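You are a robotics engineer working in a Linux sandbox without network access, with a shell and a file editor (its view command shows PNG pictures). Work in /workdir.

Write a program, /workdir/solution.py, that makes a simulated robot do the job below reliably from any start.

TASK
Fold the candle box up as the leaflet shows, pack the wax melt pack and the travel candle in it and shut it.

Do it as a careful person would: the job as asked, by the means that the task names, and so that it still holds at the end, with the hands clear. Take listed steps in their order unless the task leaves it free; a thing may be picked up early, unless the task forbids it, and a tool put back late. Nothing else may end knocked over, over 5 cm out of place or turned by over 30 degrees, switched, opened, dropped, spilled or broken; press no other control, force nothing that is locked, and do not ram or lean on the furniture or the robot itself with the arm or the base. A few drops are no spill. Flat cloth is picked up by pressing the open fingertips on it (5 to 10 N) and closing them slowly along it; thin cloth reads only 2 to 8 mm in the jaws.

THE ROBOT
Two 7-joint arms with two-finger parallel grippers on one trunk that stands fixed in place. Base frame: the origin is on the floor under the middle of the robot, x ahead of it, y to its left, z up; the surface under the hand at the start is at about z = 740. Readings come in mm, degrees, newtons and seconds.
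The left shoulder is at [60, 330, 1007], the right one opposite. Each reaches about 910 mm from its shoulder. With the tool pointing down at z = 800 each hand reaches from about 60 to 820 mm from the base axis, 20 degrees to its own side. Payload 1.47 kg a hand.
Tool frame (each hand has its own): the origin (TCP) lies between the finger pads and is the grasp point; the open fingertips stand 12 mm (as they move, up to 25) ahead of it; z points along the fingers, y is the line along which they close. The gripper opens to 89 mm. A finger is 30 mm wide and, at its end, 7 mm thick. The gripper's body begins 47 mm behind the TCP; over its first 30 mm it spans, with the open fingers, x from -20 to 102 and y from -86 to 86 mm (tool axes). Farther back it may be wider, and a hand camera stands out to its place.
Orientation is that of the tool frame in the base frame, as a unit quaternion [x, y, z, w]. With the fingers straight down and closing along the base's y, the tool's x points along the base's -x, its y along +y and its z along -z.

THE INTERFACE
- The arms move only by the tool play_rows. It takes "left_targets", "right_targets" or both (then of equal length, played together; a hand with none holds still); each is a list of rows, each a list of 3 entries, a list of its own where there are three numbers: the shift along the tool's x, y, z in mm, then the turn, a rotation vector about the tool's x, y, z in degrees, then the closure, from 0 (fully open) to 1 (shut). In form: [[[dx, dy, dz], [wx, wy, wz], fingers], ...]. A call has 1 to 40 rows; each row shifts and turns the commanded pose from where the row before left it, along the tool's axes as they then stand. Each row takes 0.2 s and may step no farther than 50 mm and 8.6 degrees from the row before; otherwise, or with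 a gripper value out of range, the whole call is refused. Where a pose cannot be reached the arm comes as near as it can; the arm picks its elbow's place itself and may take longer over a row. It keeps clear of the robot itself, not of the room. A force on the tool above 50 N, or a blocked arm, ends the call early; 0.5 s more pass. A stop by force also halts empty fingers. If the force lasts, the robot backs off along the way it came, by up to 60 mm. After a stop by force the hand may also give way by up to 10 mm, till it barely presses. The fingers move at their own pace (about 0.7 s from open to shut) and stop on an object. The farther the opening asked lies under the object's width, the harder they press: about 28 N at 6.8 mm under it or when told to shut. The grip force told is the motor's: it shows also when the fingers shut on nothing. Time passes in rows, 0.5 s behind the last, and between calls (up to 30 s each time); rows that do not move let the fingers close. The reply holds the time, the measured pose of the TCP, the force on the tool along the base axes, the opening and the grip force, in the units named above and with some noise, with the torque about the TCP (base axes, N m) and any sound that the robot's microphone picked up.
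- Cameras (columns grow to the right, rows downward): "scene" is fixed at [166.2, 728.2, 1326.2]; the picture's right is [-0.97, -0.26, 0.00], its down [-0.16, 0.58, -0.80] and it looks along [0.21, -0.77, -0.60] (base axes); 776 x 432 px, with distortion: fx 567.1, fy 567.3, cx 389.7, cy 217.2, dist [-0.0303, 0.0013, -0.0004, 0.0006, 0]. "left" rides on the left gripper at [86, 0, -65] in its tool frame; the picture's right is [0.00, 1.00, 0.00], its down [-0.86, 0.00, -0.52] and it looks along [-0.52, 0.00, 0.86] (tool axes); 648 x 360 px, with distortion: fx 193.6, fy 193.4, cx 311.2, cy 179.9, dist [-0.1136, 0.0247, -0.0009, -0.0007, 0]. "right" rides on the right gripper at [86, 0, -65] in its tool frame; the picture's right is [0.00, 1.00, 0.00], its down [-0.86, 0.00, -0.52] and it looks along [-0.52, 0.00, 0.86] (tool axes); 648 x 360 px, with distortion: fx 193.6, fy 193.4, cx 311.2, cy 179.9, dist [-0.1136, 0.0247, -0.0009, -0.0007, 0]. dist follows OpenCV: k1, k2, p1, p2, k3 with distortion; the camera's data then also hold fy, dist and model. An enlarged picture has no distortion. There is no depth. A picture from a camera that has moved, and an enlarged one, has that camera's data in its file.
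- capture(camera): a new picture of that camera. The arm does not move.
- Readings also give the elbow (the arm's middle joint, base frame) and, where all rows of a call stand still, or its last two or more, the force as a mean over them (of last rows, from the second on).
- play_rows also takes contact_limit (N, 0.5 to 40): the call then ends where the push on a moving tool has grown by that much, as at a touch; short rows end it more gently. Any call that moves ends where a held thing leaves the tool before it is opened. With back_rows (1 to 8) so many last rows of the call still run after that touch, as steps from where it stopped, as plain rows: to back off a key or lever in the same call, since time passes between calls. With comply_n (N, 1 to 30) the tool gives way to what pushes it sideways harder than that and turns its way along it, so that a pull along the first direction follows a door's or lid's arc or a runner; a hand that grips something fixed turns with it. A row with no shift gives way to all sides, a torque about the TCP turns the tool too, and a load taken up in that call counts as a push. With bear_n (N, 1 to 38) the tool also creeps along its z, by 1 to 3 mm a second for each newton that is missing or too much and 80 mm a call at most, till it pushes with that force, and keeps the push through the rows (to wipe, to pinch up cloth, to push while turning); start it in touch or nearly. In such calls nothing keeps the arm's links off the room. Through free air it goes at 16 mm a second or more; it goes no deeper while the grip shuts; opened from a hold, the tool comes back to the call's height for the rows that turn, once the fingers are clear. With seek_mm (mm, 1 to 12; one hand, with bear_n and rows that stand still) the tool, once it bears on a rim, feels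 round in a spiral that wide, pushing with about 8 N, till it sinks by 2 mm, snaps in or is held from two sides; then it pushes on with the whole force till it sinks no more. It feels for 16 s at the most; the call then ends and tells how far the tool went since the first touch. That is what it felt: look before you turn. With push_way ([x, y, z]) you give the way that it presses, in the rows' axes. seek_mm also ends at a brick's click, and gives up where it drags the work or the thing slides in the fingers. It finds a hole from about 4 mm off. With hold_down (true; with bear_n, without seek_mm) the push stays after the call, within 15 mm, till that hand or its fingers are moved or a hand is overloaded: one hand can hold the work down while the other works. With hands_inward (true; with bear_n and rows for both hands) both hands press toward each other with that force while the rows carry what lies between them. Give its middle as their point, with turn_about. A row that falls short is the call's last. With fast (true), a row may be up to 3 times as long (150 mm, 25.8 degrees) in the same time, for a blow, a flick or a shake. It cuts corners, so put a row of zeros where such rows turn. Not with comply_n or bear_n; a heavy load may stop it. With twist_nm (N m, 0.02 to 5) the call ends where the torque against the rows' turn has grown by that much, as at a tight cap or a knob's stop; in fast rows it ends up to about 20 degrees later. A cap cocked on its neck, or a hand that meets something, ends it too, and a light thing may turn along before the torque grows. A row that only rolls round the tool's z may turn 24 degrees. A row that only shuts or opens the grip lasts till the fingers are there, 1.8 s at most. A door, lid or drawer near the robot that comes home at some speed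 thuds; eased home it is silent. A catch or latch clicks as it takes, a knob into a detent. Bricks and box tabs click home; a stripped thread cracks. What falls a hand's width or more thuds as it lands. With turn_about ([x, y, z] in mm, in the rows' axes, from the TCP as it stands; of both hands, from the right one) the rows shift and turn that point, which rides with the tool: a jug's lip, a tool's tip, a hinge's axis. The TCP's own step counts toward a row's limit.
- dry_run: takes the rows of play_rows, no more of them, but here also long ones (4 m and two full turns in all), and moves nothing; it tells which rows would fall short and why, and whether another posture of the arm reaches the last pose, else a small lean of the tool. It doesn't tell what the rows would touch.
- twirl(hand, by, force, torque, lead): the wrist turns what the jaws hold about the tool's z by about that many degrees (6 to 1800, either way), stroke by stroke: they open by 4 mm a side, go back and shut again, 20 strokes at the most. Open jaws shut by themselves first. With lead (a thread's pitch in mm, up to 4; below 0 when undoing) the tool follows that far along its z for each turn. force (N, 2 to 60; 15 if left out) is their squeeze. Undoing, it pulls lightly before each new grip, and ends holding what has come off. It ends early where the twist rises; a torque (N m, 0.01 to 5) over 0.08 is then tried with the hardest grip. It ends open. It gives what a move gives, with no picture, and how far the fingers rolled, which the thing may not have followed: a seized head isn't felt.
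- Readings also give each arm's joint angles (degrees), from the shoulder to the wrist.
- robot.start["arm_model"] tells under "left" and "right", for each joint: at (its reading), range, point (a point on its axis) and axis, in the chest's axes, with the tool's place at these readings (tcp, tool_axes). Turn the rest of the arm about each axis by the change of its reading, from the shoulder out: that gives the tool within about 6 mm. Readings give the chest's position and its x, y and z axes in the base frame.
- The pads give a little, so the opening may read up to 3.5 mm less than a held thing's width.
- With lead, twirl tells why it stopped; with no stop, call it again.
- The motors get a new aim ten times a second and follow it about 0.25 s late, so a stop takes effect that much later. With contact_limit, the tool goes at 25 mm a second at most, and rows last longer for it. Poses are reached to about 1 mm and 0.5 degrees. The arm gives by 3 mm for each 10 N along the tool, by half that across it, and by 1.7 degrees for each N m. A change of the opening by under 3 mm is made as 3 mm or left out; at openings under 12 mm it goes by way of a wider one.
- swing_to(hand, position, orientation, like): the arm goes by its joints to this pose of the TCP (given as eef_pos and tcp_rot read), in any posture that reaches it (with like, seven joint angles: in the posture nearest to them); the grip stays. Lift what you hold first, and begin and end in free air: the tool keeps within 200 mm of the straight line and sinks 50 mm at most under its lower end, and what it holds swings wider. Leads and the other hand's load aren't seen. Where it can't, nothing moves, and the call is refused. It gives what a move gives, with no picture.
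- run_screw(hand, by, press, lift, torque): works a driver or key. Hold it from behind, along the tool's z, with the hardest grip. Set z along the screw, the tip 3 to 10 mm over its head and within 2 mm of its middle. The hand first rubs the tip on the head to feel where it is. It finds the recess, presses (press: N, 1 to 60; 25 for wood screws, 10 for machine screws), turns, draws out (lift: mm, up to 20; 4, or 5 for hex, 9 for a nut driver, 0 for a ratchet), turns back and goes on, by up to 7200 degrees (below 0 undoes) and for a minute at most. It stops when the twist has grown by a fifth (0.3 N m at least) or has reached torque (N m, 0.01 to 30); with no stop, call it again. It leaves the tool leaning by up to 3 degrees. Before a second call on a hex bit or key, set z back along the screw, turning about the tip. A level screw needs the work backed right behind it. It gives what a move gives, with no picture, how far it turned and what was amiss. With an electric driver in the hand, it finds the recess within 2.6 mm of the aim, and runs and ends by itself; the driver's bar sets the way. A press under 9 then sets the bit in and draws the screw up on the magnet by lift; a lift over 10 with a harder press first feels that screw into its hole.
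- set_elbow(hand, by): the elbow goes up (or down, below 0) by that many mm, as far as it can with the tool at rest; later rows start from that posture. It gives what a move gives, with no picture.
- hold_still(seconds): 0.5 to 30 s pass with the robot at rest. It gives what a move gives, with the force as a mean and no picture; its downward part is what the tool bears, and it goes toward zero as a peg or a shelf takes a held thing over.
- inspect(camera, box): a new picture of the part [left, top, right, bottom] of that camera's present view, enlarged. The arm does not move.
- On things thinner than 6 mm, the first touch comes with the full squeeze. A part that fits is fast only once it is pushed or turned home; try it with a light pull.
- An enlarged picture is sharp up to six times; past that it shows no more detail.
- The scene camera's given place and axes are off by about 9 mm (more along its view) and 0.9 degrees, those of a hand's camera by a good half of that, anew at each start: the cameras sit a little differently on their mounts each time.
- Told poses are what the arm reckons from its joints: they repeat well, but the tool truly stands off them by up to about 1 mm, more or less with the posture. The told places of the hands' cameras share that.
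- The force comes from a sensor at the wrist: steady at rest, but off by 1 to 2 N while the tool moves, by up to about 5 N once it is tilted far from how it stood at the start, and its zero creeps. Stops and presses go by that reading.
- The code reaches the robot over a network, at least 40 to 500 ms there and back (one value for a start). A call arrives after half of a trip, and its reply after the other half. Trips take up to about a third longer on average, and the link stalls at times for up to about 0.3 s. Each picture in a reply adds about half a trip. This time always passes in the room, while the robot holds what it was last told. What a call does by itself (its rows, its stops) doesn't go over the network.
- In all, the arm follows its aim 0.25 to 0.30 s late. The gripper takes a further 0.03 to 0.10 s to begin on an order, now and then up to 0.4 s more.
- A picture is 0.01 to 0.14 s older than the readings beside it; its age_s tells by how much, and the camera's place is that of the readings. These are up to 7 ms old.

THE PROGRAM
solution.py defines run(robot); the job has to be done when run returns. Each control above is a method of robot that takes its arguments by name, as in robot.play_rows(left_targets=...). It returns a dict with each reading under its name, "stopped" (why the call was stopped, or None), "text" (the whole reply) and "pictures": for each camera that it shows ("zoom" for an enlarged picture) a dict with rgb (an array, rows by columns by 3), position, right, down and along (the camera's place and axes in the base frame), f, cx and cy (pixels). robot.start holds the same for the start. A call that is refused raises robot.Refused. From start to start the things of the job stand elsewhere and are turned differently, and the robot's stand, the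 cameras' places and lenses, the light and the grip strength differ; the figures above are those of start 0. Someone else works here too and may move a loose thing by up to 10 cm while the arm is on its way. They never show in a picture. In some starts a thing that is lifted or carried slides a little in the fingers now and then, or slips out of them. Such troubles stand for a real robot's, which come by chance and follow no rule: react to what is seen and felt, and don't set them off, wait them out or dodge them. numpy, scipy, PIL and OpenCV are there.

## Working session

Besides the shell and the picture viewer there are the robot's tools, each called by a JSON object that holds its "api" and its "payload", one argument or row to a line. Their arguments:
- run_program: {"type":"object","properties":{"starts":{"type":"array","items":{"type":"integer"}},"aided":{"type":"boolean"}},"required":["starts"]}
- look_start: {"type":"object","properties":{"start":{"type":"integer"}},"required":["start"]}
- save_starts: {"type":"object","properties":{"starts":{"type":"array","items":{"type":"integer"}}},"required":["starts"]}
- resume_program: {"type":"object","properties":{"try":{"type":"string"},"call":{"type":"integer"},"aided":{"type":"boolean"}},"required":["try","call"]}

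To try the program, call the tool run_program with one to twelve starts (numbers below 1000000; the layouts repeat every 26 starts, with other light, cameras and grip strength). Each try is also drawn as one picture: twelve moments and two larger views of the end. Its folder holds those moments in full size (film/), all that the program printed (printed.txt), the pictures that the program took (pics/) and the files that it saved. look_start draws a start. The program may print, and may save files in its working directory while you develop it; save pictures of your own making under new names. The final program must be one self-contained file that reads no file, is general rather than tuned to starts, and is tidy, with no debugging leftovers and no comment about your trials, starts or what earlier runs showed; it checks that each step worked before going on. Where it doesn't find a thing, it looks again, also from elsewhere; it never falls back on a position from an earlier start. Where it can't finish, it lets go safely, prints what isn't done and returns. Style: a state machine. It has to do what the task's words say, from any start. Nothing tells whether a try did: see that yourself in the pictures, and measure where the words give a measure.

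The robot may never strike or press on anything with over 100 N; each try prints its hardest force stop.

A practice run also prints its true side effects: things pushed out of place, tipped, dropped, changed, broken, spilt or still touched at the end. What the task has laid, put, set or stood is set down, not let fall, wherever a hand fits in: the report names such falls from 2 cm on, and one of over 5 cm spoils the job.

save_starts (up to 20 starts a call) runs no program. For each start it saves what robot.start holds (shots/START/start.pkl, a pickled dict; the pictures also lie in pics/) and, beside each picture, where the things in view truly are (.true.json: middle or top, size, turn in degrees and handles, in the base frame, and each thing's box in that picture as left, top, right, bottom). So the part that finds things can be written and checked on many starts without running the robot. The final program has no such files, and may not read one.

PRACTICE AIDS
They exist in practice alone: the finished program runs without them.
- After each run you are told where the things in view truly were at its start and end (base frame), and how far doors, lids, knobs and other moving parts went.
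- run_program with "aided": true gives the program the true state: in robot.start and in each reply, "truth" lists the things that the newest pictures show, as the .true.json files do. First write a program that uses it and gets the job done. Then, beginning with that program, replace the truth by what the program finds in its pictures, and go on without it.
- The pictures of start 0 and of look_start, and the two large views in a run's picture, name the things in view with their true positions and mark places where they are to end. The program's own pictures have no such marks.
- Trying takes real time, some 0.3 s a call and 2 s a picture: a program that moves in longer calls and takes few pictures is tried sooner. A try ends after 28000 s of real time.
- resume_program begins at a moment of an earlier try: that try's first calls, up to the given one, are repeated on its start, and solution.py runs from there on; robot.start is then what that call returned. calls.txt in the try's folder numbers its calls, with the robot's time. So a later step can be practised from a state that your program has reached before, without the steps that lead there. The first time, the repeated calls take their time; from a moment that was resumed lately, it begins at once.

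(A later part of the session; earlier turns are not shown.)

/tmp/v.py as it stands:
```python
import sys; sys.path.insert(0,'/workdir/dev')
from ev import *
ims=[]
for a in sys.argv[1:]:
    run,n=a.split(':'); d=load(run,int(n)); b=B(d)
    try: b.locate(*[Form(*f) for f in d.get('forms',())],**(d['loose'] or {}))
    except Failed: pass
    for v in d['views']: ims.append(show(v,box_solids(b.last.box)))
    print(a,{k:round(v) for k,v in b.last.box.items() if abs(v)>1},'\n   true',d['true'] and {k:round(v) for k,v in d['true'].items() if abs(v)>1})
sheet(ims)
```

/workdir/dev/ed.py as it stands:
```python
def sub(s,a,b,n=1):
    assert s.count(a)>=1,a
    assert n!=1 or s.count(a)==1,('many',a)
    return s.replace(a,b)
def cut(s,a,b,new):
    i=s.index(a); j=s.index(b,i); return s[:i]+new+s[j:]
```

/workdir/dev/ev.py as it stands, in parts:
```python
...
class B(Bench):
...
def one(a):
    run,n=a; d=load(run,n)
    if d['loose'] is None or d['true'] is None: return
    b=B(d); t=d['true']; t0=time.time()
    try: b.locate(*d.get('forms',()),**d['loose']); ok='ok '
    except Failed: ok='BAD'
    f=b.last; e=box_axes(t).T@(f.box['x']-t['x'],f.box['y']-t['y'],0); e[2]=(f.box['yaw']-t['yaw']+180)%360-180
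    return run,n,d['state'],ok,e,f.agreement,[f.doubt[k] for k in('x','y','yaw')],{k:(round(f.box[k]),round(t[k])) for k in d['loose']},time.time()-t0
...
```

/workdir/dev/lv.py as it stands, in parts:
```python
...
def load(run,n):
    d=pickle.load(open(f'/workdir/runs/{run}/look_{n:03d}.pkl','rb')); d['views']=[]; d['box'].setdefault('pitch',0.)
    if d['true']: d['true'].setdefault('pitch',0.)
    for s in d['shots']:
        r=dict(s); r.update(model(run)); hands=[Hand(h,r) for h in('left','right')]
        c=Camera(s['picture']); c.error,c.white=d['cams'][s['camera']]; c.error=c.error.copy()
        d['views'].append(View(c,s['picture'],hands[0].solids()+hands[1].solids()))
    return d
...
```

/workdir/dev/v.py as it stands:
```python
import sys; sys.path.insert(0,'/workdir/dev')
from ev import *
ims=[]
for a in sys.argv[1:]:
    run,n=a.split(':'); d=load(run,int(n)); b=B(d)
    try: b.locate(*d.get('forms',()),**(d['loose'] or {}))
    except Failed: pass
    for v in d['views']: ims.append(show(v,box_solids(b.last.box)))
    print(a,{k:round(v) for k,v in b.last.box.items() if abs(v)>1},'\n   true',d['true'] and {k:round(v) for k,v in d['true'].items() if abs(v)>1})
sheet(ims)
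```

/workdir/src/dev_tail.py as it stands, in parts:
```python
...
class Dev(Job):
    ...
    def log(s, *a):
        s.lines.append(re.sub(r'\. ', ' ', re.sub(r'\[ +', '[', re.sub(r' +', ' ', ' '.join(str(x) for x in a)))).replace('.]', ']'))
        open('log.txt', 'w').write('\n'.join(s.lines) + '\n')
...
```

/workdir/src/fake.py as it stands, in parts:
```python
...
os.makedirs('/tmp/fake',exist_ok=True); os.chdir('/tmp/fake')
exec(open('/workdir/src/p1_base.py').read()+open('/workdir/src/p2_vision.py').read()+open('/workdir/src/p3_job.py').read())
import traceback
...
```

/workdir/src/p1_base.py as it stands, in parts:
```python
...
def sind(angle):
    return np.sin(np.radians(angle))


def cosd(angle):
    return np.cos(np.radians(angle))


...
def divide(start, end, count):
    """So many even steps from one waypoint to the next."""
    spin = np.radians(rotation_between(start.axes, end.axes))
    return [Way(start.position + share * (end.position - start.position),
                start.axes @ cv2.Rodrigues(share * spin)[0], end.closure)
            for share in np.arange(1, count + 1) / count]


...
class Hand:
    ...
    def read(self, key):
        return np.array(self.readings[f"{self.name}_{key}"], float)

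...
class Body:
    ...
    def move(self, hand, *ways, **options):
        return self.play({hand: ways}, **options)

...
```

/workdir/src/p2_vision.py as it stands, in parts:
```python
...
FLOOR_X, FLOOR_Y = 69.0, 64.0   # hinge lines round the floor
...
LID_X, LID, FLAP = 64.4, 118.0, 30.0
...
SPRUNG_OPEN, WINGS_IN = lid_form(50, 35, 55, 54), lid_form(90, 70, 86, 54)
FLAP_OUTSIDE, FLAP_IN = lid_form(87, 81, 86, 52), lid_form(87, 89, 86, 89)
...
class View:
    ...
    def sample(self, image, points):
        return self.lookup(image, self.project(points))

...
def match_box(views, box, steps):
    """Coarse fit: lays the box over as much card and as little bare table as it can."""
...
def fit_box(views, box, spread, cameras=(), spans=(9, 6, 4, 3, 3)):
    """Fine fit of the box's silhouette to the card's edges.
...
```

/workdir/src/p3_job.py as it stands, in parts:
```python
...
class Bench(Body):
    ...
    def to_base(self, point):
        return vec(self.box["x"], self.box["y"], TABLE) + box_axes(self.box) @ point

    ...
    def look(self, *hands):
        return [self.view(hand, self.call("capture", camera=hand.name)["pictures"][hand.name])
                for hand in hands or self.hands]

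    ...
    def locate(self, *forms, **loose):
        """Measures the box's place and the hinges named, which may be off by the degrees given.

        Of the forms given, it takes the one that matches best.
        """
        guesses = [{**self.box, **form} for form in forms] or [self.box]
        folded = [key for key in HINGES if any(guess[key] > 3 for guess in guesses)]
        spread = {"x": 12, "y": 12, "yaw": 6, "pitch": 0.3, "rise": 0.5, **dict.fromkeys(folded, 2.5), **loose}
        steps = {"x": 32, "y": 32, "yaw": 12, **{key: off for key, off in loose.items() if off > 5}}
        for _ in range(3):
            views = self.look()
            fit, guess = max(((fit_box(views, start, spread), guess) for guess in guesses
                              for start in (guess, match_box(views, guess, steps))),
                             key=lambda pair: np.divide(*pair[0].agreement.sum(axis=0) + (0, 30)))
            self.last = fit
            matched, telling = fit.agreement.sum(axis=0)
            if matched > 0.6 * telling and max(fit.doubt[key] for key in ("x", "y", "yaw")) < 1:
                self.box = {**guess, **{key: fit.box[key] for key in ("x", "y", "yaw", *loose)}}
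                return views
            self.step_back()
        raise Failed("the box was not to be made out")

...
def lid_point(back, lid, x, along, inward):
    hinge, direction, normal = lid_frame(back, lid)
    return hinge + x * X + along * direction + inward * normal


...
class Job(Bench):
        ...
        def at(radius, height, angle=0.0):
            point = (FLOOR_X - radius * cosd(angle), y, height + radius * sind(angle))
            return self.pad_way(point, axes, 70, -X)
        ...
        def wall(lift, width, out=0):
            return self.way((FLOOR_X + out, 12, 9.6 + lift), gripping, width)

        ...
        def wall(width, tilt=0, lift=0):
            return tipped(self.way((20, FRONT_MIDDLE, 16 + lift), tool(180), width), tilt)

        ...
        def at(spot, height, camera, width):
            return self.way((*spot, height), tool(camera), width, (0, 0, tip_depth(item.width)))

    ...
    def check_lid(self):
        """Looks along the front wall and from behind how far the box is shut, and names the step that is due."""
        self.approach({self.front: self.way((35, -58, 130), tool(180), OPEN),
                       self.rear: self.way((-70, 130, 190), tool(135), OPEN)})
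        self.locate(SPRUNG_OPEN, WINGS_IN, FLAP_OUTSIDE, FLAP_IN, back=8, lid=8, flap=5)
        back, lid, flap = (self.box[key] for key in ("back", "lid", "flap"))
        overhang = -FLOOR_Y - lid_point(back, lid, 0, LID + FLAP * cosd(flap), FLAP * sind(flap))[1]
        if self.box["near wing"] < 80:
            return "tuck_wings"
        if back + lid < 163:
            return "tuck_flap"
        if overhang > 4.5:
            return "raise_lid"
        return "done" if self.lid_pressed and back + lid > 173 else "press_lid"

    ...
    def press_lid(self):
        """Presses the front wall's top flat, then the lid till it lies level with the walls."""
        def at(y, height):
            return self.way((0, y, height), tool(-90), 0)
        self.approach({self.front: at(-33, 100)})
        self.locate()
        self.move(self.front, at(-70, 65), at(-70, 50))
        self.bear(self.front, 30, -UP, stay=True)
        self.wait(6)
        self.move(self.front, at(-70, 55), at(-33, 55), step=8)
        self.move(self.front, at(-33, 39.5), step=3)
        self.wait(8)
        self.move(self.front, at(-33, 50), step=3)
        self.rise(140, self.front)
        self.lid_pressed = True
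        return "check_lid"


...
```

```bash
cd /workdir; cat > dev/cl.sh <<'E'
# cl.sh RUN FROMWORD STARTS... : compact cloth log
r=$1; w=$2; shift 2
for n in "$@"; do echo "--- $n"; sed -n "/$w/,/^end/p" runs/${r}_start$n/log.txt | head -${H:-44} | sed -E 's/ t[0-9]+//; s/-shirt\[[^]]*\]//; s/box\[[^]]*\]//; s/@\[[^]]*\]//g; s/ (L|R)(S|FE|BE|W)=-?[0-9]+//g; s/ (FW|WT|IW|BW)=-?[0-9]+//g; s/ K \[.*//; s/w[23]\.[0-9] //' | tr '\n' '|' | sed -E 's/\| c /  c/g; s/ +/ /g' | tr '|' '\n' | cut -c1-150; done
E
sh dev/cl.sh 071 pinched 54 56 80 82; H=36 sh dev/cl.sh 071 pinched 77; sed -n '/== press_lid/,$p' runs/071_start78/log.txt | cut -c1-150 | head -24
```

```text
--- 54
 c pinched [-28 227 4] [-41 201 1]
#64 F w6.7 tee[34 19 14 1] c20 [-31 237 5] [-40 207 1]
#65 F w6.7 tee[34 24 34 1] c40 [-27 248 5] [-39 207 1]
#66 F F[1.1 -3.5 0.4] K[0.1 3.2 -0.2] w6.7 tee[34 24 53 1] c60 [-42 264 6] [-38 208 1]
#67 F F[1.5 -4.8 0.4] K[-0.4 4.6 0.1] w6.7 rq[43 4 4 153 -20 15 139] tee[34 24 62 1] c71 [-45 274 6] [-39 210 1]
#68 F F[2.4 -6.7 0.1] K[-1.2 6.6 -0.1] w6.7 rq[42 2 4 155 -20 14 138] tee[34 25 69 1] c82 [-52 281 6] [-46 209 1]
#69 F F[4.5 -11 0.3] K[-3.1 10.6 0.1] w6.7 rq[42 1 4 157 -19 13 137] tee[34 26 76 1] c93 [-55 286 6] [-47 209 2]
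#70 F F[6.6 -16.1 -0.2] K[-5.9 16 0.4] w6.7 rq[41 0 3 159 -19 12 135] tee[33 26 82 1] c104 [-62 291 5] [-49 210 3]
#71 F F[8.9 -21.1 -0.4] K[-7.9 20.4 0.4] w6.7 rq[41 -2 3 160 -18 11 133] c115 [-62 295 5] [-46 213 3]
#72 F F[11.5 -27 -0.6] K[-10.8 25.8 0.5] w6.7 rq[40 -3 2 162 -18 10 132] tee[34 31 92 2] c126 [-69 297 5] [-49 213 4]
#73 F F[1.2 -1.6 0.4] K[-0.5 1.5 -0.1] w6.1 rq[39 -5 1 164 -19 12 133] tee[34 26 111 6] c137 [-74 333 7] [-56 221 1]
#74 F w6.1 rq[38 -8 0 168 -19 12 130] tee[34 25 131 14] c157 [-83 352 7] [-55 221 1]
#75 F F[1.2 -1.2 -0.1] w6.1 rq[37 -10 -2 170 -19 11 127] tee[31 26 151 25] c177 [-92 369 6] [-56 221 1]
#76 F w6.1 rq[36 -14 -4 173 -19 11 124] tee[29 25 172 41] c197 [-101 387 5] [-56 221 1]
MOST 29.302494801079195
#77 KF rq[35 -13 -4 173 -19 11 124] tee[28 36 150 41] 
#78 KF cend [-60 373 5] [-55 218 1]
end real2359 20:38:15 edge 252.0 (np.float64(-316.0), np.float64(240.0)) {'LS': 74, 'RS': 1, 'BW': 0, 'LW': 2, 'LID': 0, 'FW': 1, 'LBE': -2, 'FL': 0}
--- 56
 c pinched [65 238 1] [62 218 1]
#59 F F[3.1 -5 -0.2] K[-3.6 4.9 0 ] w5.5 tee[1 32 14 0] c20 [65 249 1] [68 217 1]
#60 F F[3.8 -9.1 -0.2] K[-3.7 8.6 0.4] w5.5 tee[1 32 24 0] c31 [63 254 1] [68 215 1]
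#61 F F[4.2 -13.6 -0.2] K[-4.8 12.8 0.6] w5.5 tee[1 31 31 0] c42 [59 260 1] [63 216 2]
#62 F F[5.1 -17.9 -0.2] K[-5.6 17.7 0.2] w5.5 tee[1 31 39 0] c53 [58 265 1] [63 216 3]
#63 F F[5.6 -21.9 -0.5] K[-6 21.2 0.4] w5.3 tee[1 31 47 0] c64 [59 269 1] [65 215 5]
#64 F F[6.1 -25.4 0 ] K[-6.6 24.8 -0.2] w5.3 FL=-2 LID=-2 tee[1 32 55 0] c75 [58 273 1] [65 214 6]
#65 F F[6.4 -25.4 -0.2] K[-6.8 25.5 -0.1] w5.3 c86 [57 274 1] [64 214 6]
#66 F F[6.4 -26.2 -0.8] K[-6.9 25.9 -0.2] w5.3 c97 [57 275 1] [64 215 6]
#67 F F[6.5 -26.2 -0.7] K[-6.8 26 -0.1] w5.3 c108 [56 274 1] [63 215 6]
#68 F F[6.5 -26.4 -1.1] K[-6.8 26 0.1] w5.3 c119 [61 273 1] [67 213 6]
#69 F F[6 -26.2 -1.5] K[-6.7 26.2 0.2] w5.3 c130 [61 273 1] [66 213 6]
#70 F F[4.9 -25.7 -1.2] K[-5.9 25.9 -0.2] w5.3 c141 [59 275 1] [64 214 7]
#71 F F[4.1 -23.9 -1.4] K[-4.6 23.5 0.3] w5.3 c152 [66 277 1] [66 213 9]
#72 F F[3 -22.5 0.3] K[-3.8 21.7 0.1] w5.3 c163 [67 276 1] [67 213 9]
#73 F F[3.6 -22.9 0.2] K[-4.1 22.6 0.4] w5.3 c174 [67 275 1] [67 213 9]
#74 F F[3.2 -21.3 0.1] K[-4.1 21 0.4] w5.3 c185 [66 276 1] [67 214 8]
#75 F F[4 -26 0] K[-4.6 26 0 ] w5.3 tee[1 36 61 0] c196 [66 278 1] [66 215 9]
MOST 27.05333193721423
#76 KF FL=-0 LID=0 tee[4 34 49 1] left hand out of reach, approached as far as the arm can: row 1 (row 1: the arm can't take that pose from this postu
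#77 KF cend [83 258 2] [64 220 1]
end real2446 20:39:41 edge 300.0 (np.float64(-216.0), np.float64(336.0)) {'LS': 74, 'RS': 1, 'FW': 2, 'BW': -5, 'LW': 2, 'FL': 0, 'LID': 0, 'WT': 2, '
--- 80
 c pinched [-23 226 5] [-34 206 3]
#63 F w7.2 tee[35 21 19 0] c20 [-31 236 7] [-35 208 1]
#64 F w7.2 rq[44 7 5 150 -33 15 154] tee[35 25 35 0] c40 [-27 249 4] [-37 211 1]
#65 F F[0.6 -1.6 0.1] K[-1 1.2 0.3] w7.2 rq[43 4 4 153 -33 13 153] tee[35 24 51 0] c60 [-35 268 2] [-35 216 2]
#66 F F[2.5 -6.7 -0.3] K[-3.1 6.2 0.5] w7.2 rq[42 2 4 156 -34 11 152] tee[34 25 67 1] c80 [-47 278 2] [-35 215 4]
#67 Kbear F[2.7 -6.9 -0.2] K[-3.4 5.6 -6.1] w7.2 
#68 Kbear F[2.7 -6.4 -0.2] K[-7.2 3.6 -21.5] w8.1 cpressed [-48 279 5] [-38 216 1]
#69 F F[4.7 -9.9 -0.3] K[-7.6 5 -21.2] w8.1 rq[41 0 3 158 -34 10 151] FL=-2 c91 [-50 287 6] [-39 218 0]
#70 F F[7.6 -15.3 -0.1] K[-8.2 9.8 -20.7] w8.1 rq[40 -1 3 160 -35 9 150] LID=-1 tee[34 26 81 1] c102 [-53 292 5] [-36 217 0]
#71 F F[11.4 -21.3 0.1] K[-9.8 16 -20.6] w8.4 rq[40 -2 2 162 -35 8 150] tee[34 28 88 1] c113 [-55 298 6] [-36 217 0]
#72 F F[14.6 -27.2 0.5] K[-12.2 21.5 -22.1] w9.3 rq[39 -4 2 163 -36 7 149] tee[34 29 93 1] c124 [-57 302 5] [-35 218 1]
#73 F F[17.5 -29.8 0.7] K[-15.9 24.8 -21.5] w5.5 rq[38 -6 1 165 -36 7 149] FL=-4 c135 [-59 303 5] [-36 219 3]
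#74 F F[17.6 -29.8 0.5] K[-16.1 25.1 -21.2] w5.5 rq[37 -7 1 166 -36 6 148] c146 [-62 302 5] [-38 219 2]
#75 F F[17.6 -29.4 -0.8] w4.1 K[-16.2 24.4 -21.7] w5.5 rq[36 -9 0 168 -36 6 146] tee[35 31 98 2] c157 [-60 305 6] [-38 218 1]
#76 F F[17.6 -29.7 -1 ] w5.5 K[-16.7 25.4 -22.2] w5.5 rq[35 -10 -1 170 -36 6 144] c168 [-62 306 5] [-39 218 1]
#77 F F[14.8 -27.6 -2.1] w8.1 K[-16.1 24.6 -21.5] w5.5 rq[35 -12 -3 172 -35 5 142] c179 [-59 306 6] [-37 218 1]
#78 F K[-4.8 3.7 -22.8] w5.5 rq[35 -14 -5 175 -35 8 138] FL=-1 tee[34 25 37 2] stopped in row 2 (right hand): the held thing left the tool; the comman
#79 F K[-4.2 3.6 -21.3] w5.5 rq[34 -13 -4 174 -36 7 139] c190 [-38 256 7] [-38 221 1]
MOST 34.50369942303794
#80 KF K[-0.8 0.7 -8.2] rq[34 -13 -4 174 -36 7 139] tee[33 31 48 2] 
#81 KF rq[45 -34 -11 174 -22 29 128] cend [-35 261 4] [-40 221 1]
end real2521 20:41:14 edge 248.0 (np.float64(-328.0), np.float64(236.0)) {'LS': 53, 'RS': 1, 'BW': 0, 'LW': 2, 'LID': -1, 'FW': 3, 'LBE': 0, 'FL': -1,
--- 82
 c pinched [67 234 1] [58 215 1]
#61 F F[2.3 -4.6 -0.4] K[-2.7 4.1 -0.2] w6.0 tee[1 26 18 0] c20 [61 247 2] [59 216 1]
#62 F F[2.4 -8.1 -0.1] K[-3 7.7 -0.5] w6.0 tee[1 26 27 0] c31 [60 253 1] [61 215 1]
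#63 F F[3.5 -12.2 0 ] K[-3.6 11.8 -0.1] w6.0 tee[1 25 35 0] c42 [61 258 1] [62 215 2]
#64 F F[3.9 -15.3 -0.4] K[-4.4 14.6 -0.3] w6.0 tee[1 25 44 0] c53 [60 264 1] [61 215 4]
#65 F F[4.6 -18.5 -0.3] K[-5.3 18.1 -0.4] w5.2 tee[1 26 52 0] c64 [58 270 1] [62 215 5]
#66 Kbear F[4.6 -18.8 0 ] K[-6.6 18.9 -7.8] w5.2 
#67 Kbear F[5.3 -19.5 0.1] K[-11.4 20.3 -22 ] w5.2 cpressed [57 271 1] [61 216 3]
#68 F F[6.6 -26.5 0.6] K[-10.6 22.2 -21.8] w5.2 LID=-2 c75 [58 274 1] [61 216 5]
#69 F F[6.6 -26.6 0.5] K[-10.2 21.8 -21.1] w5.2 c86 [57 274 1] [59 216 5]
#70 F F[6.6 -26.6 0.5] w4.0 K[-10.2 21.8 -21.7] w5.2 c97 [56 273 1] [59 216 5]
#71 F F[6.7 -26.8 0.2] w4.0 K[-9.9 22.5 -22.5] w5.2 c108 [59 272 1] [61 215 5]
#72 F F[6.4 -26.5 -0.3] w4.0 K[-9.8 22.8 -22.2] w5.2 c119 [59 273 1] [61 216 5]
#73 F F[6.6 -26.7 -1.3] w4.0 K[-9.3 22.9 -20.7] w5.2 c130 [58 273 1] [60 215 4]
#74 F F[5.7 -26.5 -1 ] w4.0 K[-8.5 23.3 -20.9] w5.2 FL=-2 c141 [62 273 1] [62 215 5]
#75 F F[5 -26.1 -0.8] K[-8.5 23.4 -21.5] w5.2 c152 [60 273 1] [60 215 5]
#76 F F[3.9 -22.3 -0.3] K[-8.1 22 -23 ] w5.2 c163 [68 275 1] [64 216 4]
#77 F F[3.8 -23.9 0.1] K[-6.4 21.1 -22.3] w5.2 c174 [66 277 1] [63 217 5]
#78 F F[4.4 -26.5 0.2] K[-6.3 22.5 -21.3] w5.2 tee[2 31 57 0] c185 [66 278 1] [64 217 6]
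#79 F F[4.2 -26.7 0.5] K[-6 21.7 -22 ] w5.2 rq[66 10 -24 146 -12 15 145] c196 [64 278 1] [63 218 6]
MOST 27.45946736960574
#80 KF K[0 0.2 -6.8] tee[4 17 33 2] 
#81 KF FL=-0 LID=-0 cend [103 250 2] [66 219 3]
end real2483 20:40:38 edge 300.0 (np.float64(-212.0), np.float64(336.0)) {'LS': 72, 'RS': 1, 'FW': 2, 'BW': -4, 'LW': 2, 'LID': 0, 'LFE': 0, 'FL': 0, 
--- 77
 c pinched [-50 221 12] [-70 188 9]
#62 F F[1 -1.1 -0.5] w8.1 tee[100 43 39 0] c20 [-47 221 13] [-67 188 9]
#63 F F[3.4 -3.1 -0.1] K[-2.6 2.7 0.3] w8.4 tee[103 59 55 0] c40 [-48 221 11] [-67 188 5]
#64 F F[3.1 -2.7 -0.2] K[-2.1 2.4 0.2] w7.5 rq[17 2 33 156 -22 14 138] tee[102 70 67 1] c51 [-47 221 13] [-65 187 4]
#65 F F[4.8 -5.1 -0.4] K[-3.8 4.3 0.4] w7.5 rq[16 0 33 158 -19 13 135] tee[104 77 76 1] c62 [-49 221 14] [-65 187 5]
#66 F F[6.7 -6.8 -0.4] K[-5.9 6.3 0.4] w7.5 rq[17 -2 33 160 -14 12 131] tee[109 85 84 1] c73 [-50 221 14] [-70 184 6]
#67 F F[2.3 -2.1 -0.4] K[-1.9 1.4 -0.4] w3.6 rq[17 -4 32 162 -11 12 128] tee[112 100 100 2] c84 [-50 220 8] [-68 184 1]
#68 F F[5.1 -4 -0.2] K[-3.9 3.4 -0.3] w3.6 rq[19 -6 31 164 -7 12 124] tee[115 108 109 2] c95 [-49 222 9] [-67 185 1]
#69 F F[6.7 -6.4 -0.1] K[-6.1 5.3 -0.3] w3.6 rq[20 -8 30 166 -3 11 121] tee[120 117 116 4] c106 [-50 220 10] [-68 185 2]
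#70 F F[9.4 -8.9 -0.4] K[-8.4 8.2 -0.4] w3.6 rq[22 -9 28 168 0 10 118] tee[126 124 125 4] c117 [-52 220 11] [-69 185 3]
#71 F F[12.3 -12.6 -0.6] K[-11.4 11.8 -0.4] w3.6 rq[24 -11 26 170 3 10 115] tee[135 131 133 5] c128 [-51 222 13] [-67 185 4]
#72 F F[1.2 -1.1 0 ] w3.3 rq[26 -13 23 172 5 11 111] tee[135 80 156 8] c139 [-129 268 39] [-66 185 1]
#73 F F[1.4 -1.2 0.2] w3.3 rq[28 -16 19 175 7 11 107] tee[129 83 175 17] c159 [-142 278 32] [-66 186 1]
#74 F F[1.2 -1.3 -0.1] w3.3 rq[30 -20 16 178 9 12 103] tee[123 85 194 31] c179 [-148 295 35] [-66 186 1]
#75 F F[1.2 -1.3 0.1] w3.3 rq[26 -24 22 181 23 14 92] tee[113 83 216 56] c199 [-161 310 27] [-66 185 1]
MOST 17.404566459314072
#76 KF rq[26 -24 22 181 23 14 92] tee[110 85 195 56] 
#77 KF rq[25 -48 21 178 19 40 92] cend [-130 302 24] [-68 185 1]
end real2394 20:38:50 edge 252.0 (np.float64(-320.0), np.float64(236.0)) {'LS': 75, 'RS': 1, 'BW': 1, 'FW': 1, 'LW': 2, 'LID': 0, 'LBE': 0, 'RW': 0, '
== press_lid #327 t616 real1647 
#328 t620 L1744 F 
 loc44 0.99 [1.3 0.1 -0 ] 
#331 t622 L1746 F 
#332 t624 L1747 Fbear F[-2.4 1.1 -8.6]@[-1 -70 43] 
#333 t627 L1747 Fbear F[-10.6 2.9 -28.7]@[0 -69 41] WT=87 IW=93 
#334 t633 L1748 wait F[-9.5 3.9 -28.3]@[-1 -69 41] 
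#335 t635 L1749 F t pack[473 84 755] candle[417 84 757] box[-1 34 0 1 0] 
#336 t637 L1750 F F[-12.1 5 -31.8]@[0 -32 41] FL=93 box[-2 35 0 0 0] 
#337 t646 L1751 wait F[-11.6 4.9 -31.7]@[-1 -32 41] box[-3 36 0 0 0] 
#338 t647 L1752 F F[-2.4 1.3 -10 ]@[-1 -33 42] FL=90 box[-3 36 0 0 0] 
#339 t648 L1753 F box[-3 36 0 0 0] 
== check_lid #339 t648 real1726 
#340 t649 L1681 K box[-3 36 0 0 0] 
#341 t652 L1681 F box[-3 36 0 0 0] 
 loc45 0.88 [1.4 -0.3 -0.2] back 83/86 lid 125/84 flap 54/90 near wing 86/86 flap 54/90
end real1734 20:28:05 edge 192.0 (np.float64(-216.0), np.float64(332.0)) {'RS': 90, 'LS': 88, 'BW': 86, 'FW': 89, 'RW': 86, 'LID': 85, 'LW': 86, 'RFE'
```

```bash
cd /workdir
sed -n 95,133p src/p2_vision.py; sed -n 215,300p src/p2_vision.py; grep -n "SPRUNG_OPEN\|WINGS_IN\|FLAP_OUTSIDE\|FLAP_IN\|WALL_LOCKED" src/p2_vision.py src/p1_base.py; sed -n 362,392p src/p2_vision.py
```

```text
def wall_form(front, top, inner, sides, ears):
    return {"front": front, "top": top, "inner": inner, "near": sides, "far": sides,
            "near front ear": ears, "far front ear": ears}


def lid_form(back, lid, wings, flap):
    return {"back": back, "lid": lid, "near wing": wings, "far wing": wings, "flap": flap}


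# How the front wall may be found while it is being folded, and the lid while it is being shut.
WALL_FLAT, WALL_RAISED = wall_form(2, 0, 0, 76, 83), wall_form(48, 5, 5, 76, 83)
WALL_CURLED, WALL_LOCKED = wall_form(52, 34, 69, 76, 83), wall_form(89, 84, 96, 88, 90)
SPRUNG_OPEN, WINGS_IN = lid_form(50, 35, 55, 54), lid_form(90, 70, 86, 54)
FLAP_OUTSIDE, FLAP_IN = lid_form(87, 81, 86, 52), lid_form(87, 89, 86, 89)


# ---------------------------------------------------------------------------- seeing

CANVAS = (820, 440)
CELL = 4.0
PLAN = np.stack(np.meshgrid(np.arange(100, 820, CELL), np.arange(-560, 640, CELL), [TABLE],
                            indexing="ij"), -1)[:, :, 0]


class Camera:
    """A hand camera: its lens, the table's colour in it and how it truly sits on its mount."""

    def __init__(self, picture):
        self.focal, self.centre = picture["f"], (vec(*CANVAS) - 1) / 2
        lens = np.array([[picture["f"], 0, picture["cx"]],
                         [0, picture.get("fy", picture["f"]), picture["cy"]], [0, 0, 1]])
        ideal = np.array([[self.focal, 0, self.centre[0]], [0, self.focal, self.centre[1]], [0, 0, 1]])
        self.maps = cv2.initUndistortRectifyMap(lens, np.array(picture.get("dist", np.zeros(5))), None,
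                                                ideal, CANVAS, cv2.CV_32FC1)
        self.error = np.zeros(6)
        self.white = None



    def edges(self, pixels, normals, span):
        """How far along each normal the card ends (nan if it doesn't), and where that can be told."""
        reach = np.arange(-span, span + 0.1, 0.5)
        lines = pixels[:, None] + reach[:, None] * normals[:, None]
        card, bare = self.lookup(self.card, lines), self.lookup(self.bare, lines)
        drop = cv2.blur(card[:, :-1] * bare[:, 1:], (3, 1))
        middle = reach[np.argmax(drop * (1 - 0.01 * np.abs(reach[1:])), axis=1)] + 0.25
        close = pixels[:, None] + (middle[:, None] + np.arange(-3, 3.1, 0.5))[..., None] * normals[:, None]
        tint = self.lookup(self.rgb[..., 0] - self.rgb[..., 1], close)
        inner, outer = tint[:, :2].mean(axis=1), tint[:, -2:].mean(axis=1)
        share = np.clip((tint - outer[:, None]) / np.maximum(inner - outer, 1e-3)[:, None], 0, 1)
        offset = middle - 3.25 + 0.5 * share.sum(axis=1)
        clean = ((drop.max(axis=1) > 0.1) & (inner - outer > 0.012)
                 & (self.lookup(self.bare, close[:, -3:]).min(axis=1) > 0.5))
        telling = (card + bare)[:, np.abs(reach) <= 3].min(axis=1) > 0.5
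        return np.where(clean, offset, np.nan), telling


def climb(score, guess, steps, rounds):
    """Pattern search over the entries named in steps, halving them after each round."""
    best, top = dict(guess), score(guess)
    for scale in 0.5 ** np.arange(rounds):
        for _ in range(6):
            before = top
            for key, sign in product(steps, (1, -1)):
                trial = {**best, key: best[key] + sign * scale * steps[key]}
                value = score(trial)
                if value > top:
                    best, top = trial, value
            if top == before:
                break
    return best, top


def find_blank(views):
    """The flat blank's rough x, y and yaw anywhere on the table, and how well it matches."""
    evidence = sum(view.sample(view.card.astype(int) - view.bare, PLAN) for view in views) / len(views)
    evidence = np.pad(evidence, 70).astype(np.float32)
    best = (-np.inf, 0, 0, 0)
    for yaw in range(0, 360, 4):
        shape = np.zeros((141, 141), np.uint8)
        for slab in SLABS:
            corners = (slab @ turn(UP, yaw).T)[:, 1::-1] / CELL + 70
            cv2.fillConvexPoly(shape, cv2.convexHull(np.round(corners * 8).astype(np.int32)), 1, shift=3)
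        template = 2.0 * shape - cv2.dilate(shape, np.ones((9, 9), np.uint8))
        match = cv2.matchTemplate(evidence, template.astype(np.float32), cv2.TM_CCORR)
        cell = np.unravel_index(match.argmax(), match.shape)
        best = max(best, (match[cell] / np.abs(template).sum(), *PLAN[cell][:2], yaw))
    return best


def match_box(views, box, steps):
    """Coarse fit: lays the box over as much card and as little bare table as it can."""
    evidence = [view.card.astype(np.float32) - view.bare for view in views]

    def score(trial):
        solids = box_solids(trial)
        return sum(cv2.mean(image * view.draw(solids))[0] for view, image in zip(views, evidence))
    return climb(score, box, steps, 4)[0]


Fit = namedtuple("Fit", "box agreement doubt")


def fit_box(views, box, spread, cameras=(), spans=(9, 6, 4, 3, 3)):
    """Fine fit of the box's silhouette to the card's edges.

    spread gives the entries that may change, each with its prior deviation. The mounts of the
    cameras named are fitted along with them. The result tells the share of each view's
    silhouette that lies on an edge, and each entry's remaining deviation.
    """
    keys, prior, box = list(spread), box, dict(box)
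    deviation = np.r_[[spread[key] for key in keys], np.tile([5, 5, 5, 0.6, 0.6, 0.6], len(cameras))]
    for span in spans:
        solids = box_solids(box)
        corners = np.vstack(solids)
        nudged = [np.vstack(box_solids({**box, key: box[key] + 0.1})) for key in keys]
        normal_matrix = np.diag(deviation ** -2.0)
        pull = np.concatenate([[prior[key] - box[key] for key in keys],
                               *(-camera.error for camera in cameras)]) / deviation ** 2
        agreement = []
        for view in views:
            rows = view.outline(solids)
            if len(rows) < 10:
                continue
src/p2_vision.py:107:WALL_CURLED, WALL_LOCKED = wall_form(52, 34, 69, 76, 83), wall_form(89, 84, 96, 88, 90)
src/p2_vision.py:108:SPRUNG_OPEN, WINGS_IN = lid_form(50, 35, 55, 54), lid_form(90, 70, 86, 54)
src/p2_vision.py:109:FLAP_OUTSIDE, FLAP_IN = lid_form(87, 81, 86, 52), lid_form(87, 89, 86, 89)
        if value > top and max(view.sample(view.seen, corners).mean() for view in views) > 0.8:
            best, top = place, value
    return best


def cloth_plan(views):
    """The cells of the plan that most views show under cloth."""
    votes = sum(view.sample(view.cloth & view.seen, PLAN) for view in views)
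    voters = sum(view.sample(view.seen & (view.light > -1.3), PLAN) for view in views)
    return votes > 0.6 * voters + 0.1


def work_area(views, box):
    """The x of the table's front edge, and the y of the cloths on both sides of the blank."""
    middle = np.abs(PLAN[0, :, 1] - box["y"]) < 250
    steps = 0
    for view in views:
        light = view.sample(view.light, PLAN)
        seen = cv2.erode(view.sample(view.seen & ~view.card, PLAN), np.ones((5, 5))) > 0.99
        steps = steps + (np.clip(light[2:] - light[:-2], -0.3, 0.3) * (seen[2:] & seen[:-2]))[:, middle]
    ahead = PLAN[1:-1, 0, 0]
    edge = ahead[np.argmax(steps.sum(axis=1) * (ahead < box["x"]))]
    band = (PLAN[:, 0, 0] > edge + 20) & (PLAN[:, 0, 0] < edge + 220)
    taken = PLAN[0, cloth_plan(views)[band].sum(axis=0) >= 4, 1]
    right = max(taken[taken < box["y"] - 100], default=box["y"] - 320)
    left = min(taken[taken > box["y"] + 100], default=box["y"] + 320)
    return edge, right, left


def find_snag(views, box):
    """Where to pinch a cloth that lies on the blank's end; None if the blank is free."""
```

```bash
cd /workdir; python - <<'E'
exec(open('/workdir/dev/ed.py').read())
p='/workdir/src/p3_job.py'; s=open(p).read()
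s=cut(s,'''        for _ in range(3):
            views = self.look()
            fit, guess = max(''','''            matched, telling = fit.agreement''','''
        def best_fit(**place):
            fits = [(fit_box(views, start, spread), guess) for guess in ({**each, **place} for each in guesses)
                    for start in (guess, match_box(views, guess, steps))]
            return max(fits, key=lambda pair: np.divide(*pair[0].agreement.sum(axis=0) + (0, 30)))
        for _ in range(3):
            views = self.look()
            fit, guess = best_fit()
            if loose and np.hypot(fit.box["x"] - guess["x"], fit.box["y"] - guess["y"]) > 10:
                fit, guess = best_fit(**{key: fit.box[key] for key in ("x", "y", "yaw")})
            self.last = fit
''')
s=sub(s,"self.lid_pressed and back + lid > 173","self.lid_pressed and 173 < back + lid < 188")
s=sub(s,"        self.move(self.front, at(-70, 55), at(-33, 55), step=8)\n","        self.move(self.front, at(-70, 60), at(-70, 80), at(-33, 80), at(-33, 65))\n")
open(p,'w').write(s)
E
cat dev/ev.py | head -30
```

```text
"evaluate locate on saved looks: ev.py run..."
import sys; sys.path.insert(0,'/workdir/dev')
from lv import *
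from multiprocessing import Pool
class B(Bench):
    def __init__(s,d): s.box=dict(d['box']); s.d=d
    def look(s): return s.d['views']
    def step_back(s): raise Failed('')
def one(a):
    run,n=a; d=load(run,n)
    if d['loose'] is None or d['true'] is None: return
    b=B(d); t=d['true']; t0=time.time()
    try: b.locate(*d.get('forms',()),**d['loose']); ok='ok '
    except Failed: ok='BAD'
    f=b.last; e=box_axes(t).T@(f.box['x']-t['x'],f.box['y']-t['y'],0); e[2]=(f.box['yaw']-t['yaw']+180)%360-180
    return run,n,d['state'],ok,e,f.agreement,[f.doubt[k] for k in('x','y','yaw')],{k:(round(f.box[k]),round(t[k])) for k in d['loose']},time.time()-t0
if __name__=='__main__':
    q='-q' in sys.argv
    jobs=[(os.path.basename(os.path.dirname(f)),int(f[-7:-4])) for r in sys.argv[1:] if r!='-q' for f in sorted(glob.glob(f'/workdir/runs/{r}*/look_*.pkl'))]
    R=[r for r in Pool(2).map(one,jobs) if r]; E={}
    for run,n,st,ok,e,a,db,lo,t in R:
        E.setdefault(st,[]).append(np.r_[e,a[:,0].sum()/max(1,a[:,1].sum())])
        if not q or ok=='BAD' or np.abs(e).max()>2 or any(abs(u-v)>4 for u,v in lo.values()): print(run[:3],run[9:],n,st,ok,e,'%.2f'%(a[:,0].sum()/max(1,a[:,1].sum())),a.ravel(),np.array(db).round(2).tolist(),lo or '','%.1fs'%t)
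    for st,v in E.items(): v=np.array(v); print('%-18s'%st,len(v),'mean',v[:,:3].mean(0),'sd',v[:,:3].std(0),'agree %.2f min %.2f'%(v[:,3].mean(),v[:,3].min()))
```

```bash
cd /workdir; cat dev/lv.py | head -20; cat > /tmp/t1.py <<'E'
import sys; sys.path.insert(0,'/workdir/dev')
from ev import *
for n in (43,44,45):
    print(one(('071_start78',n))[2:])
d=load('071_start78',45); print({k:round(v) for k,v in d['box'].items()}); print({k:round(v) for k,v in d['true'].items()})
t=d['true']; spread={"x":12,"y":12,"yaw":6,"pitch":.3,"rise":.5,'back':8,'lid':8,'flap':5}
for form in d['forms']:
    g={**d['box'],**form,**{k:t[k] for k in('x','y','yaw')}}
    f=fit_box(d['views'],g,spread); print(form,f.agreement.sum(0),{k:round(f.box[k]) for k in ('back','lid','flap')})
E
python /tmp/t1.py; python dev/v.py 071_start78:45
```

```text
"load look pickles: from lv import *; L=load(run,n)"
import pickle,glob,os,sys,time
exec(open('/workdir/src/p1_base.py').read()+open('/workdir/src/p2_vision.py').read()+open('/workdir/src/p3_job.py').read())
np.set_printoptions(precision=1,suppress=True,linewidth=200)
_m={}
def model(run):
    if run not in _m: _m[run]=pickle.load(open(sorted(glob.glob(f'/workdir/runs/{run}/state_*.pkl'))[0],'rb'))['model']
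    return _m[run]
def load(run,n):
    d=pickle.load(open(f'/workdir/runs/{run}/look_{n:03d}.pkl','rb')); d['views']=[]; d['box'].setdefault('pitch',0.)
    if d['true']: d['true'].setdefault('pitch',0.)
    for s in d['shots']:
        r=dict(s); r.update(model(run)); hands=[Hand(h,r) for h in('left','right')]
        c=Camera(s['picture']); c.error,c.white=d['cams'][s['camera']]; c.error=c.error.copy()
        d['views'].append(View(c,s['picture'],hands[0].solids()+hands[1].solids()))
    return d
def show(view,solids=None,extra=None,crop=True,scale=1.6):
    im=np.clip(view.rgb*190,0,255).astype(np.uint8)[...,::-1].copy(); im[~view.seen]=(im[~view.seen]*.5).astype(np.uint8)+np.uint8([40,0,0])
    im=cv2.resize(im,None,fx=scale,fy=scale,interpolation=cv2.INTER_CUBIC)
    if solids is not None:
('check_lid', 'ok ', array([ 1.2, -0.3, -0. ]), array([[257, 258],
       [196, 196]]), [np.float64(0.2890073228034792), np.float64(0.47540328241752805), np.float64(0.17992877923266937)], {'back': (85, 86), 'lid': (85, 85), 'flap': (89, 90)}, 1.202664852142334)
('press_lid', 'ok ', array([ 1.3,  0.1, -0. ]), array([[245, 248],
       [172, 172]]), [np.float64(0.21018252335938273), np.float64(0.19024370273993194), np.float64(0.19389777873051567)], {}, 0.20682859420776367)
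('check_lid', 'ok ', array([ 1.4, -0.2, -0.2]), array([[294, 295],
       [171, 171]]), [np.float64(0.3537800660727933), np.float64(0.19069691175233847), np.float64(0.17209233421027356)], {'back': (84, 86), 'lid': (85, 84), 'flap': (56, 90)}, 2.602928400039673)
{'front': 89, 'top': 84, 'inner': 96, 'back': 85, 'lid': 85, 'flap': 89, 'near': 88, 'near front ear': 90, 'near back ear': 83, 'near wing': 86, 'far': 88, 'far front ear': 90, 'far back ear': 83, 'far wing': 86, 'rise': 0, 'pitch': 0, 'x': 448, 'y': 124, 'yaw': 181, 'mirror': 1}
{'front': 89, 'top': 87, 'inner': 92, 'back': 86, 'lid': 84, 'flap': 90, 'near': 89, 'near front ear': 90, 'near back ear': 89, 'near wing': 86, 'far': 89, 'far front ear': 90, 'far back ear': 89, 'far wing': 86, 'rise': 0, 'pitch': 0, 'x': 452, 'y': 88, 'yaw': -179, 'mirror': 1}
{'back': 50, 'lid': 35, 'near wing': 55, 'far wing': 55, 'flap': 54} [190 361] {'back': 50, 'lid': 35, 'flap': 54}
{'back': 90, 'lid': 70, 'near wing': 86, 'far wing': 86, 'flap': 54} [454 457] {'back': 84, 'lid': 85, 'flap': 55}
{'back': 87, 'lid': 81, 'near wing': 86, 'far wing': 86, 'flap': 52} [459 462] {'back': 84, 'lid': 85, 'flap': 56}
{'back': 87, 'lid': 89, 'near wing': 86, 'far wing': 86, 'flap': 89} [429 431] {'back': 84, 'lid': 85, 'flap': 89}
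071_start78:45 {'front': 89, 'top': 84, 'inner': 96, 'back': 84, 'lid': 85, 'flap': 56, 'near': 90, 'near front ear': 90, 'near back ear': 83, 'near wing': 86, 'far': 89, 'far front ear': 90, 'far back ear': 83, 'far wing': 86, 'x': 451, 'y': 88, 'yaw': 181} 
   true {'front': 89, 'top': 87, 'inner': 92, 'back': 86, 'lid': 84, 'flap': 90, 'near': 89, 'near front ear': 90, 'near back ear': 89, 'near wing': 86, 'far': 89, 'far front ear': 90, 'far back ear': 89, 'far wing': 86, 'x': 452, 'y': 88, 'yaw': -179}
```

View /tmp/sheet.png

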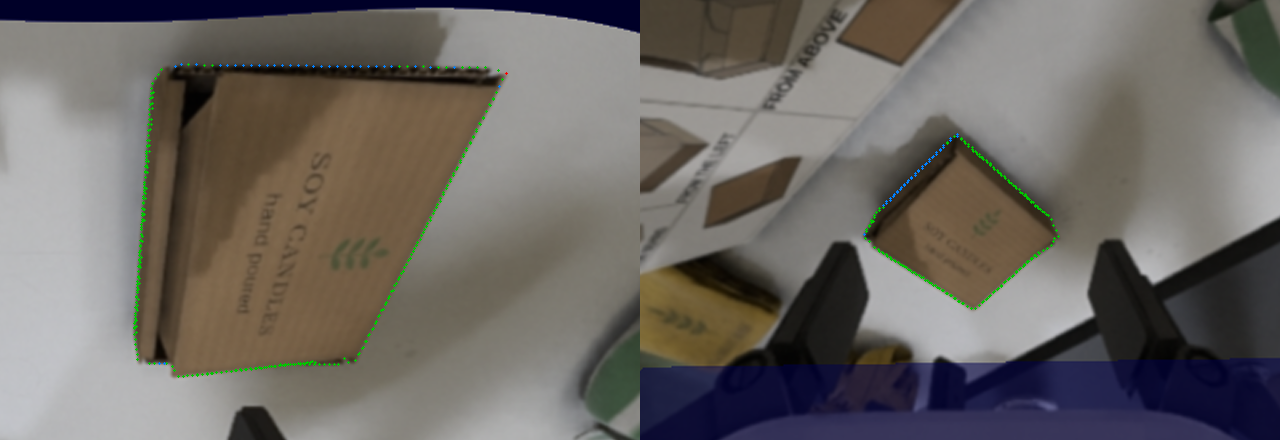

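```bash
cd /workdir; cat > dev/lidev.py <<'E'
import sys; sys.path.insert(0,'/workdir/dev')
from ev import *
def one(a):
    run,n=a
    d=pickle.load(open(f'/workdir/runs/{run}/look_{n:03d}.pkl','rb'))
    if d['state']!='check_lid' or not d['true'] or not d.get('forms'): return
    d=load(run,n); b=B(d); t=d['true']
    try: b.locate(SPRUNG_OPEN, WINGS_IN, FLAP_OUTSIDE, FLAP_IN, back=8, lid=8, flap=5)
    except Failed: return '%s:%d BAD'%(run,n)
    def over(B_): return -FLOOR_Y - lid_point(B_['back'], B_['lid'], 0, LID + FLAP * cosd(B_['flap']), FLAP * sind(B_['flap']))[1]
    x=b.box; strip=np.array([(u,-71.,40.) for u in range(-35,36,5)]); P=np.array([[b.to_base(p) for p in strip]])
    v=d['views'][0 if x['mirror']>0 else 1]
    return (round(t['back']+t['lid']),'%s:%d true sum %.0f flap %.0f over %.0f wing %.0f | sum %.0f flap %.0f over %.1f | strip card %.2f bare %.2f'%(run[:3]+run[9:],n,t['back']+t['lid'],t['flap'],over(t),t['near wing'],x['back']+x['lid'],x['flap'],over(x),v.sample(v.card,P).mean(),v.sample(v.bare,P).mean()))
if __name__=='__main__':
    jobs=[(os.path.basename(os.path.dirname(f)),int(f[-7:-4])) for r in sys.argv[1:] for f in sorted(glob.glob(f'/workdir/runs/{r}*/look_*.pkl')) if int(f[-7:-4])>36]
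    R=[r for r in Pool(2).map(one,jobs) if r]
    for r in R:
        if isinstance(r,str): print(r)
    for r in sorted(r for r in R if not isinstance(r,str)):
        if r[0]>=162 or ' sum 16' in r[1].split('|')[1] and int(r[1].split('|')[1].split()[1])>162: print(r[1])
    print(len(R))
E
python dev/lidev.py 062 065 069 071_start78 071_start86 2>&1 | tail -70
```

```text
06233:40 true sum 169 flap 90 over -9 wing 86 | sum 169 flap 89 over -10.1 | strip card 0.00 bare 1.00
06535:43 true sum 169 flap 90 over -9 wing 86 | sum 169 flap 66 over 1.1 | strip card 0.00 bare 1.00
07186:47 true sum 169 flap 90 over -9 wing 87 | sum 168 flap 66 over 1.3 | strip card 0.00 bare 1.00
06226:40 true sum 170 flap 90 over -10 wing 87 | sum 170 flap 89 over -9.7 | strip card 0.00 bare 1.00
06246:39 true sum 170 flap 90 over -9 wing 86 | sum 168 flap 63 over 0.5 | strip card 0.00 bare 1.00
06529:42 true sum 170 flap 90 over -10 wing 86 | sum 170 flap 89 over -9.1 | strip card 0.00 bare 1.00
06531:46 true sum 170 flap 90 over -9 wing 87 | sum 170 flap 89 over -9.8 | strip card 0.00 bare 1.00
06541:43 true sum 170 flap 90 over -10 wing 86 | sum 170 flap 89 over -10.4 | strip card 0.00 bare 1.00
06544:43 true sum 170 flap 90 over -9 wing 86 | sum 169 flap 66 over 0.5 | strip card 0.00 bare 1.00
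06545:42 true sum 170 flap 90 over -9 wing 86 | sum 169 flap 68 over 0.2 | strip card 0.00 bare 1.00
06547:41 true sum 170 flap 90 over -9 wing 86 | sum 170 flap 89 over -8.5 | strip card 0.00 bare 1.00
06549:43 true sum 170 flap 90 over -10 wing 86 | sum 170 flap 64 over 1.7 | strip card 0.00 bare 1.00
06952:51 true sum 170 flap 90 over -9 wing 86 | sum 170 flap 68 over -0.1 | strip card 0.00 bare 1.00
06953:43 true sum 170 flap 90 over -10 wing 86 | sum 170 flap 89 over -9.5 | strip card 0.00 bare 1.00
06959:43 true sum 170 flap 90 over -9 wing 86 | sum 169 flap 66 over 0.2 | strip card 0.00 bare 1.00
06960:41 true sum 170 flap 90 over -9 wing 86 | sum 169 flap 67 over 0.3 | strip card 0.00 bare 1.00
06962:43 true sum 170 flap 90 over -9 wing 86 | sum 169 flap 64 over 0.5 | strip card 0.00 bare 1.00
06965:43 true sum 170 flap 90 over -9 wing 86 | sum 169 flap 89 over -10.2 | strip card 0.00 bare 1.00
07178:43 true sum 170 flap 90 over -10 wing 86 | sum 170 flap 89 over -9.8 | strip card 0.00 bare 1.00
07178:45 true sum 170 flap 90 over -9 wing 86 | sum 170 flap 56 over 5.1 | strip card 0.00 bare 1.00
07186:41 true sum 170 flap 90 over -9 wing 86 | sum 169 flap 65 over 1.2 | strip card 0.00 bare 1.00
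07186:43 true sum 170 flap 90 over -9 wing 86 | sum 169 flap 89 over -10.0 | strip card 0.00 bare 1.00
07186:45 true sum 170 flap 90 over -9 wing 87 | sum 168 flap 56 over 4.6 | strip card 0.00 bare 1.00
06234:42 true sum 171 flap 90 over -10 wing 86 | sum 169 flap 62 over 1.1 | strip card 0.00 bare 1.00
06242:40 true sum 171 flap 90 over -10 wing 86 | sum 170 flap 89 over -9.9 | strip card 0.00 bare 1.00
06532:46 true sum 171 flap 90 over -10 wing 86 | sum 170 flap 89 over -10.1 | strip card 0.00 bare 1.00
06963:42 true sum 171 flap 90 over -10 wing 86 | sum 171 flap 89 over -10.0 | strip card 0.00 bare 1.00
06964:45 true sum 171 flap 90 over -10 wing 86 | sum 170 flap 67 over -0.3 | strip card 0.00 bare 1.00
06972:43 true sum 172 flap 90 over -10 wing 86 | sum 171 flap 89 over -10.3 | strip card 0.00 bare 1.00
06234:38 true sum 174 flap 44 over 13 wing 86 | sum 174 flap 43 over 13.7 | strip card 1.00 bare 0.00
06535:45 true sum 180 flap 86 over -10 wing 87 | sum 176 flap 89 over -10.4 | strip card 0.00 bare 1.00
06964:46 true sum 180 flap 86 over -10 wing 87 | sum 177 flap 89 over -11.3 | strip card 0.00 bare 1.00
06972:44 true sum 180 flap 86 over -10 wing 87 | sum 194 flap 52 over -3.9 | strip card 0.00 bare 1.00
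06226:41 true sum 181 flap 85 over -10 wing 87 | sum 178 flap 89 over -11.6 | strip card 0.00 bare 1.00
06233:41 true sum 181 flap 85 over -10 wing 87 | sum 191 flap 54 over -3.8 | strip card 0.00 bare 1.00
06234:43 true sum 181 flap 86 over -10 wing 87 | sum 175 flap 89 over -10.9 | strip card 0.00 bare 1.00
06234:44 true sum 181 flap 85 over -10 wing 87 | sum 178 flap 89 over -12.2 | strip card 0.00 bare 1.00
06242:41 true sum 181 flap 85 over -10 wing 87 | sum 177 flap 89 over -10.2 | strip card 0.00 bare 1.00
06246:40 true sum 181 flap 85 over -10 wing 87 | sum 194 flap 54 over -6.4 | strip card 0.00 bare 1.00
06529:43 true sum 181 flap 85 over -10 wing 87 | sum 188 flap 54 over 0.9 | strip card 0.00 bare 1.00
06531:47 true sum 181 flap 85 over -10 wing 87 | sum 178 flap 89 over -9.8 | strip card 0.00 bare 1.00
06532:47 true sum 181 flap 85 over -10 wing 87 | sum 177 flap 89 over -10.6 | strip card 0.00 bare 1.00
06535:44 true sum 181 flap 86 over -10 wing 87 | sum 176 flap 89 over -10.4 | strip card 0.00 bare 1.00
06541:44 true sum 181 flap 85 over -10 wing 87 | sum 198 flap 54 over -9.6 | strip card 0.00 bare 1.00
06544:44 true sum 181 flap 86 over -10 wing 87 | sum 177 flap 89 over -11.0 | strip card 0.00 bare 1.00
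06545:43 true sum 181 flap 85 over -10 wing 87 | sum 177 flap 89 over -9.9 | strip card 0.00 bare 1.00
06547:42 true sum 181 flap 85 over -10 wing 87 | sum 178 flap 89 over -9.1 | strip card 0.00 bare 1.00
06549:44 true sum 181 flap 85 over -10 wing 87 | sum 189 flap 54 over -1.5 | strip card 0.00 bare 1.00
06952:52 true sum 181 flap 86 over -10 wing 87 | sum 177 flap 89 over -11.5 | strip card 0.00 bare 1.00
06953:44 true sum 181 flap 85 over -10 wing 87 | sum 176 flap 89 over -9.9 | strip card 0.00 bare 1.00
06959:44 true sum 181 flap 85 over -10 wing 87 | sum 177 flap 89 over -10.8 | strip card 0.00 bare 1.00
06960:42 true sum 181 flap 85 over -10 wing 87 | sum 187 flap 52 over 1.8 | strip card 0.00 bare 1.00
06962:44 true sum 181 flap 85 over -10 wing 87 | sum 176 flap 89 over -11.8 | strip card 0.00 bare 1.00
06963:43 true sum 181 flap 85 over -10 wing 87 | sum 178 flap 89 over -10.5 | strip card 0.00 bare 1.00
06965:44 true sum 181 flap 85 over -10 wing 87 | sum 176 flap 89 over -10.6 | strip card 0.00 bare 1.00
81
```

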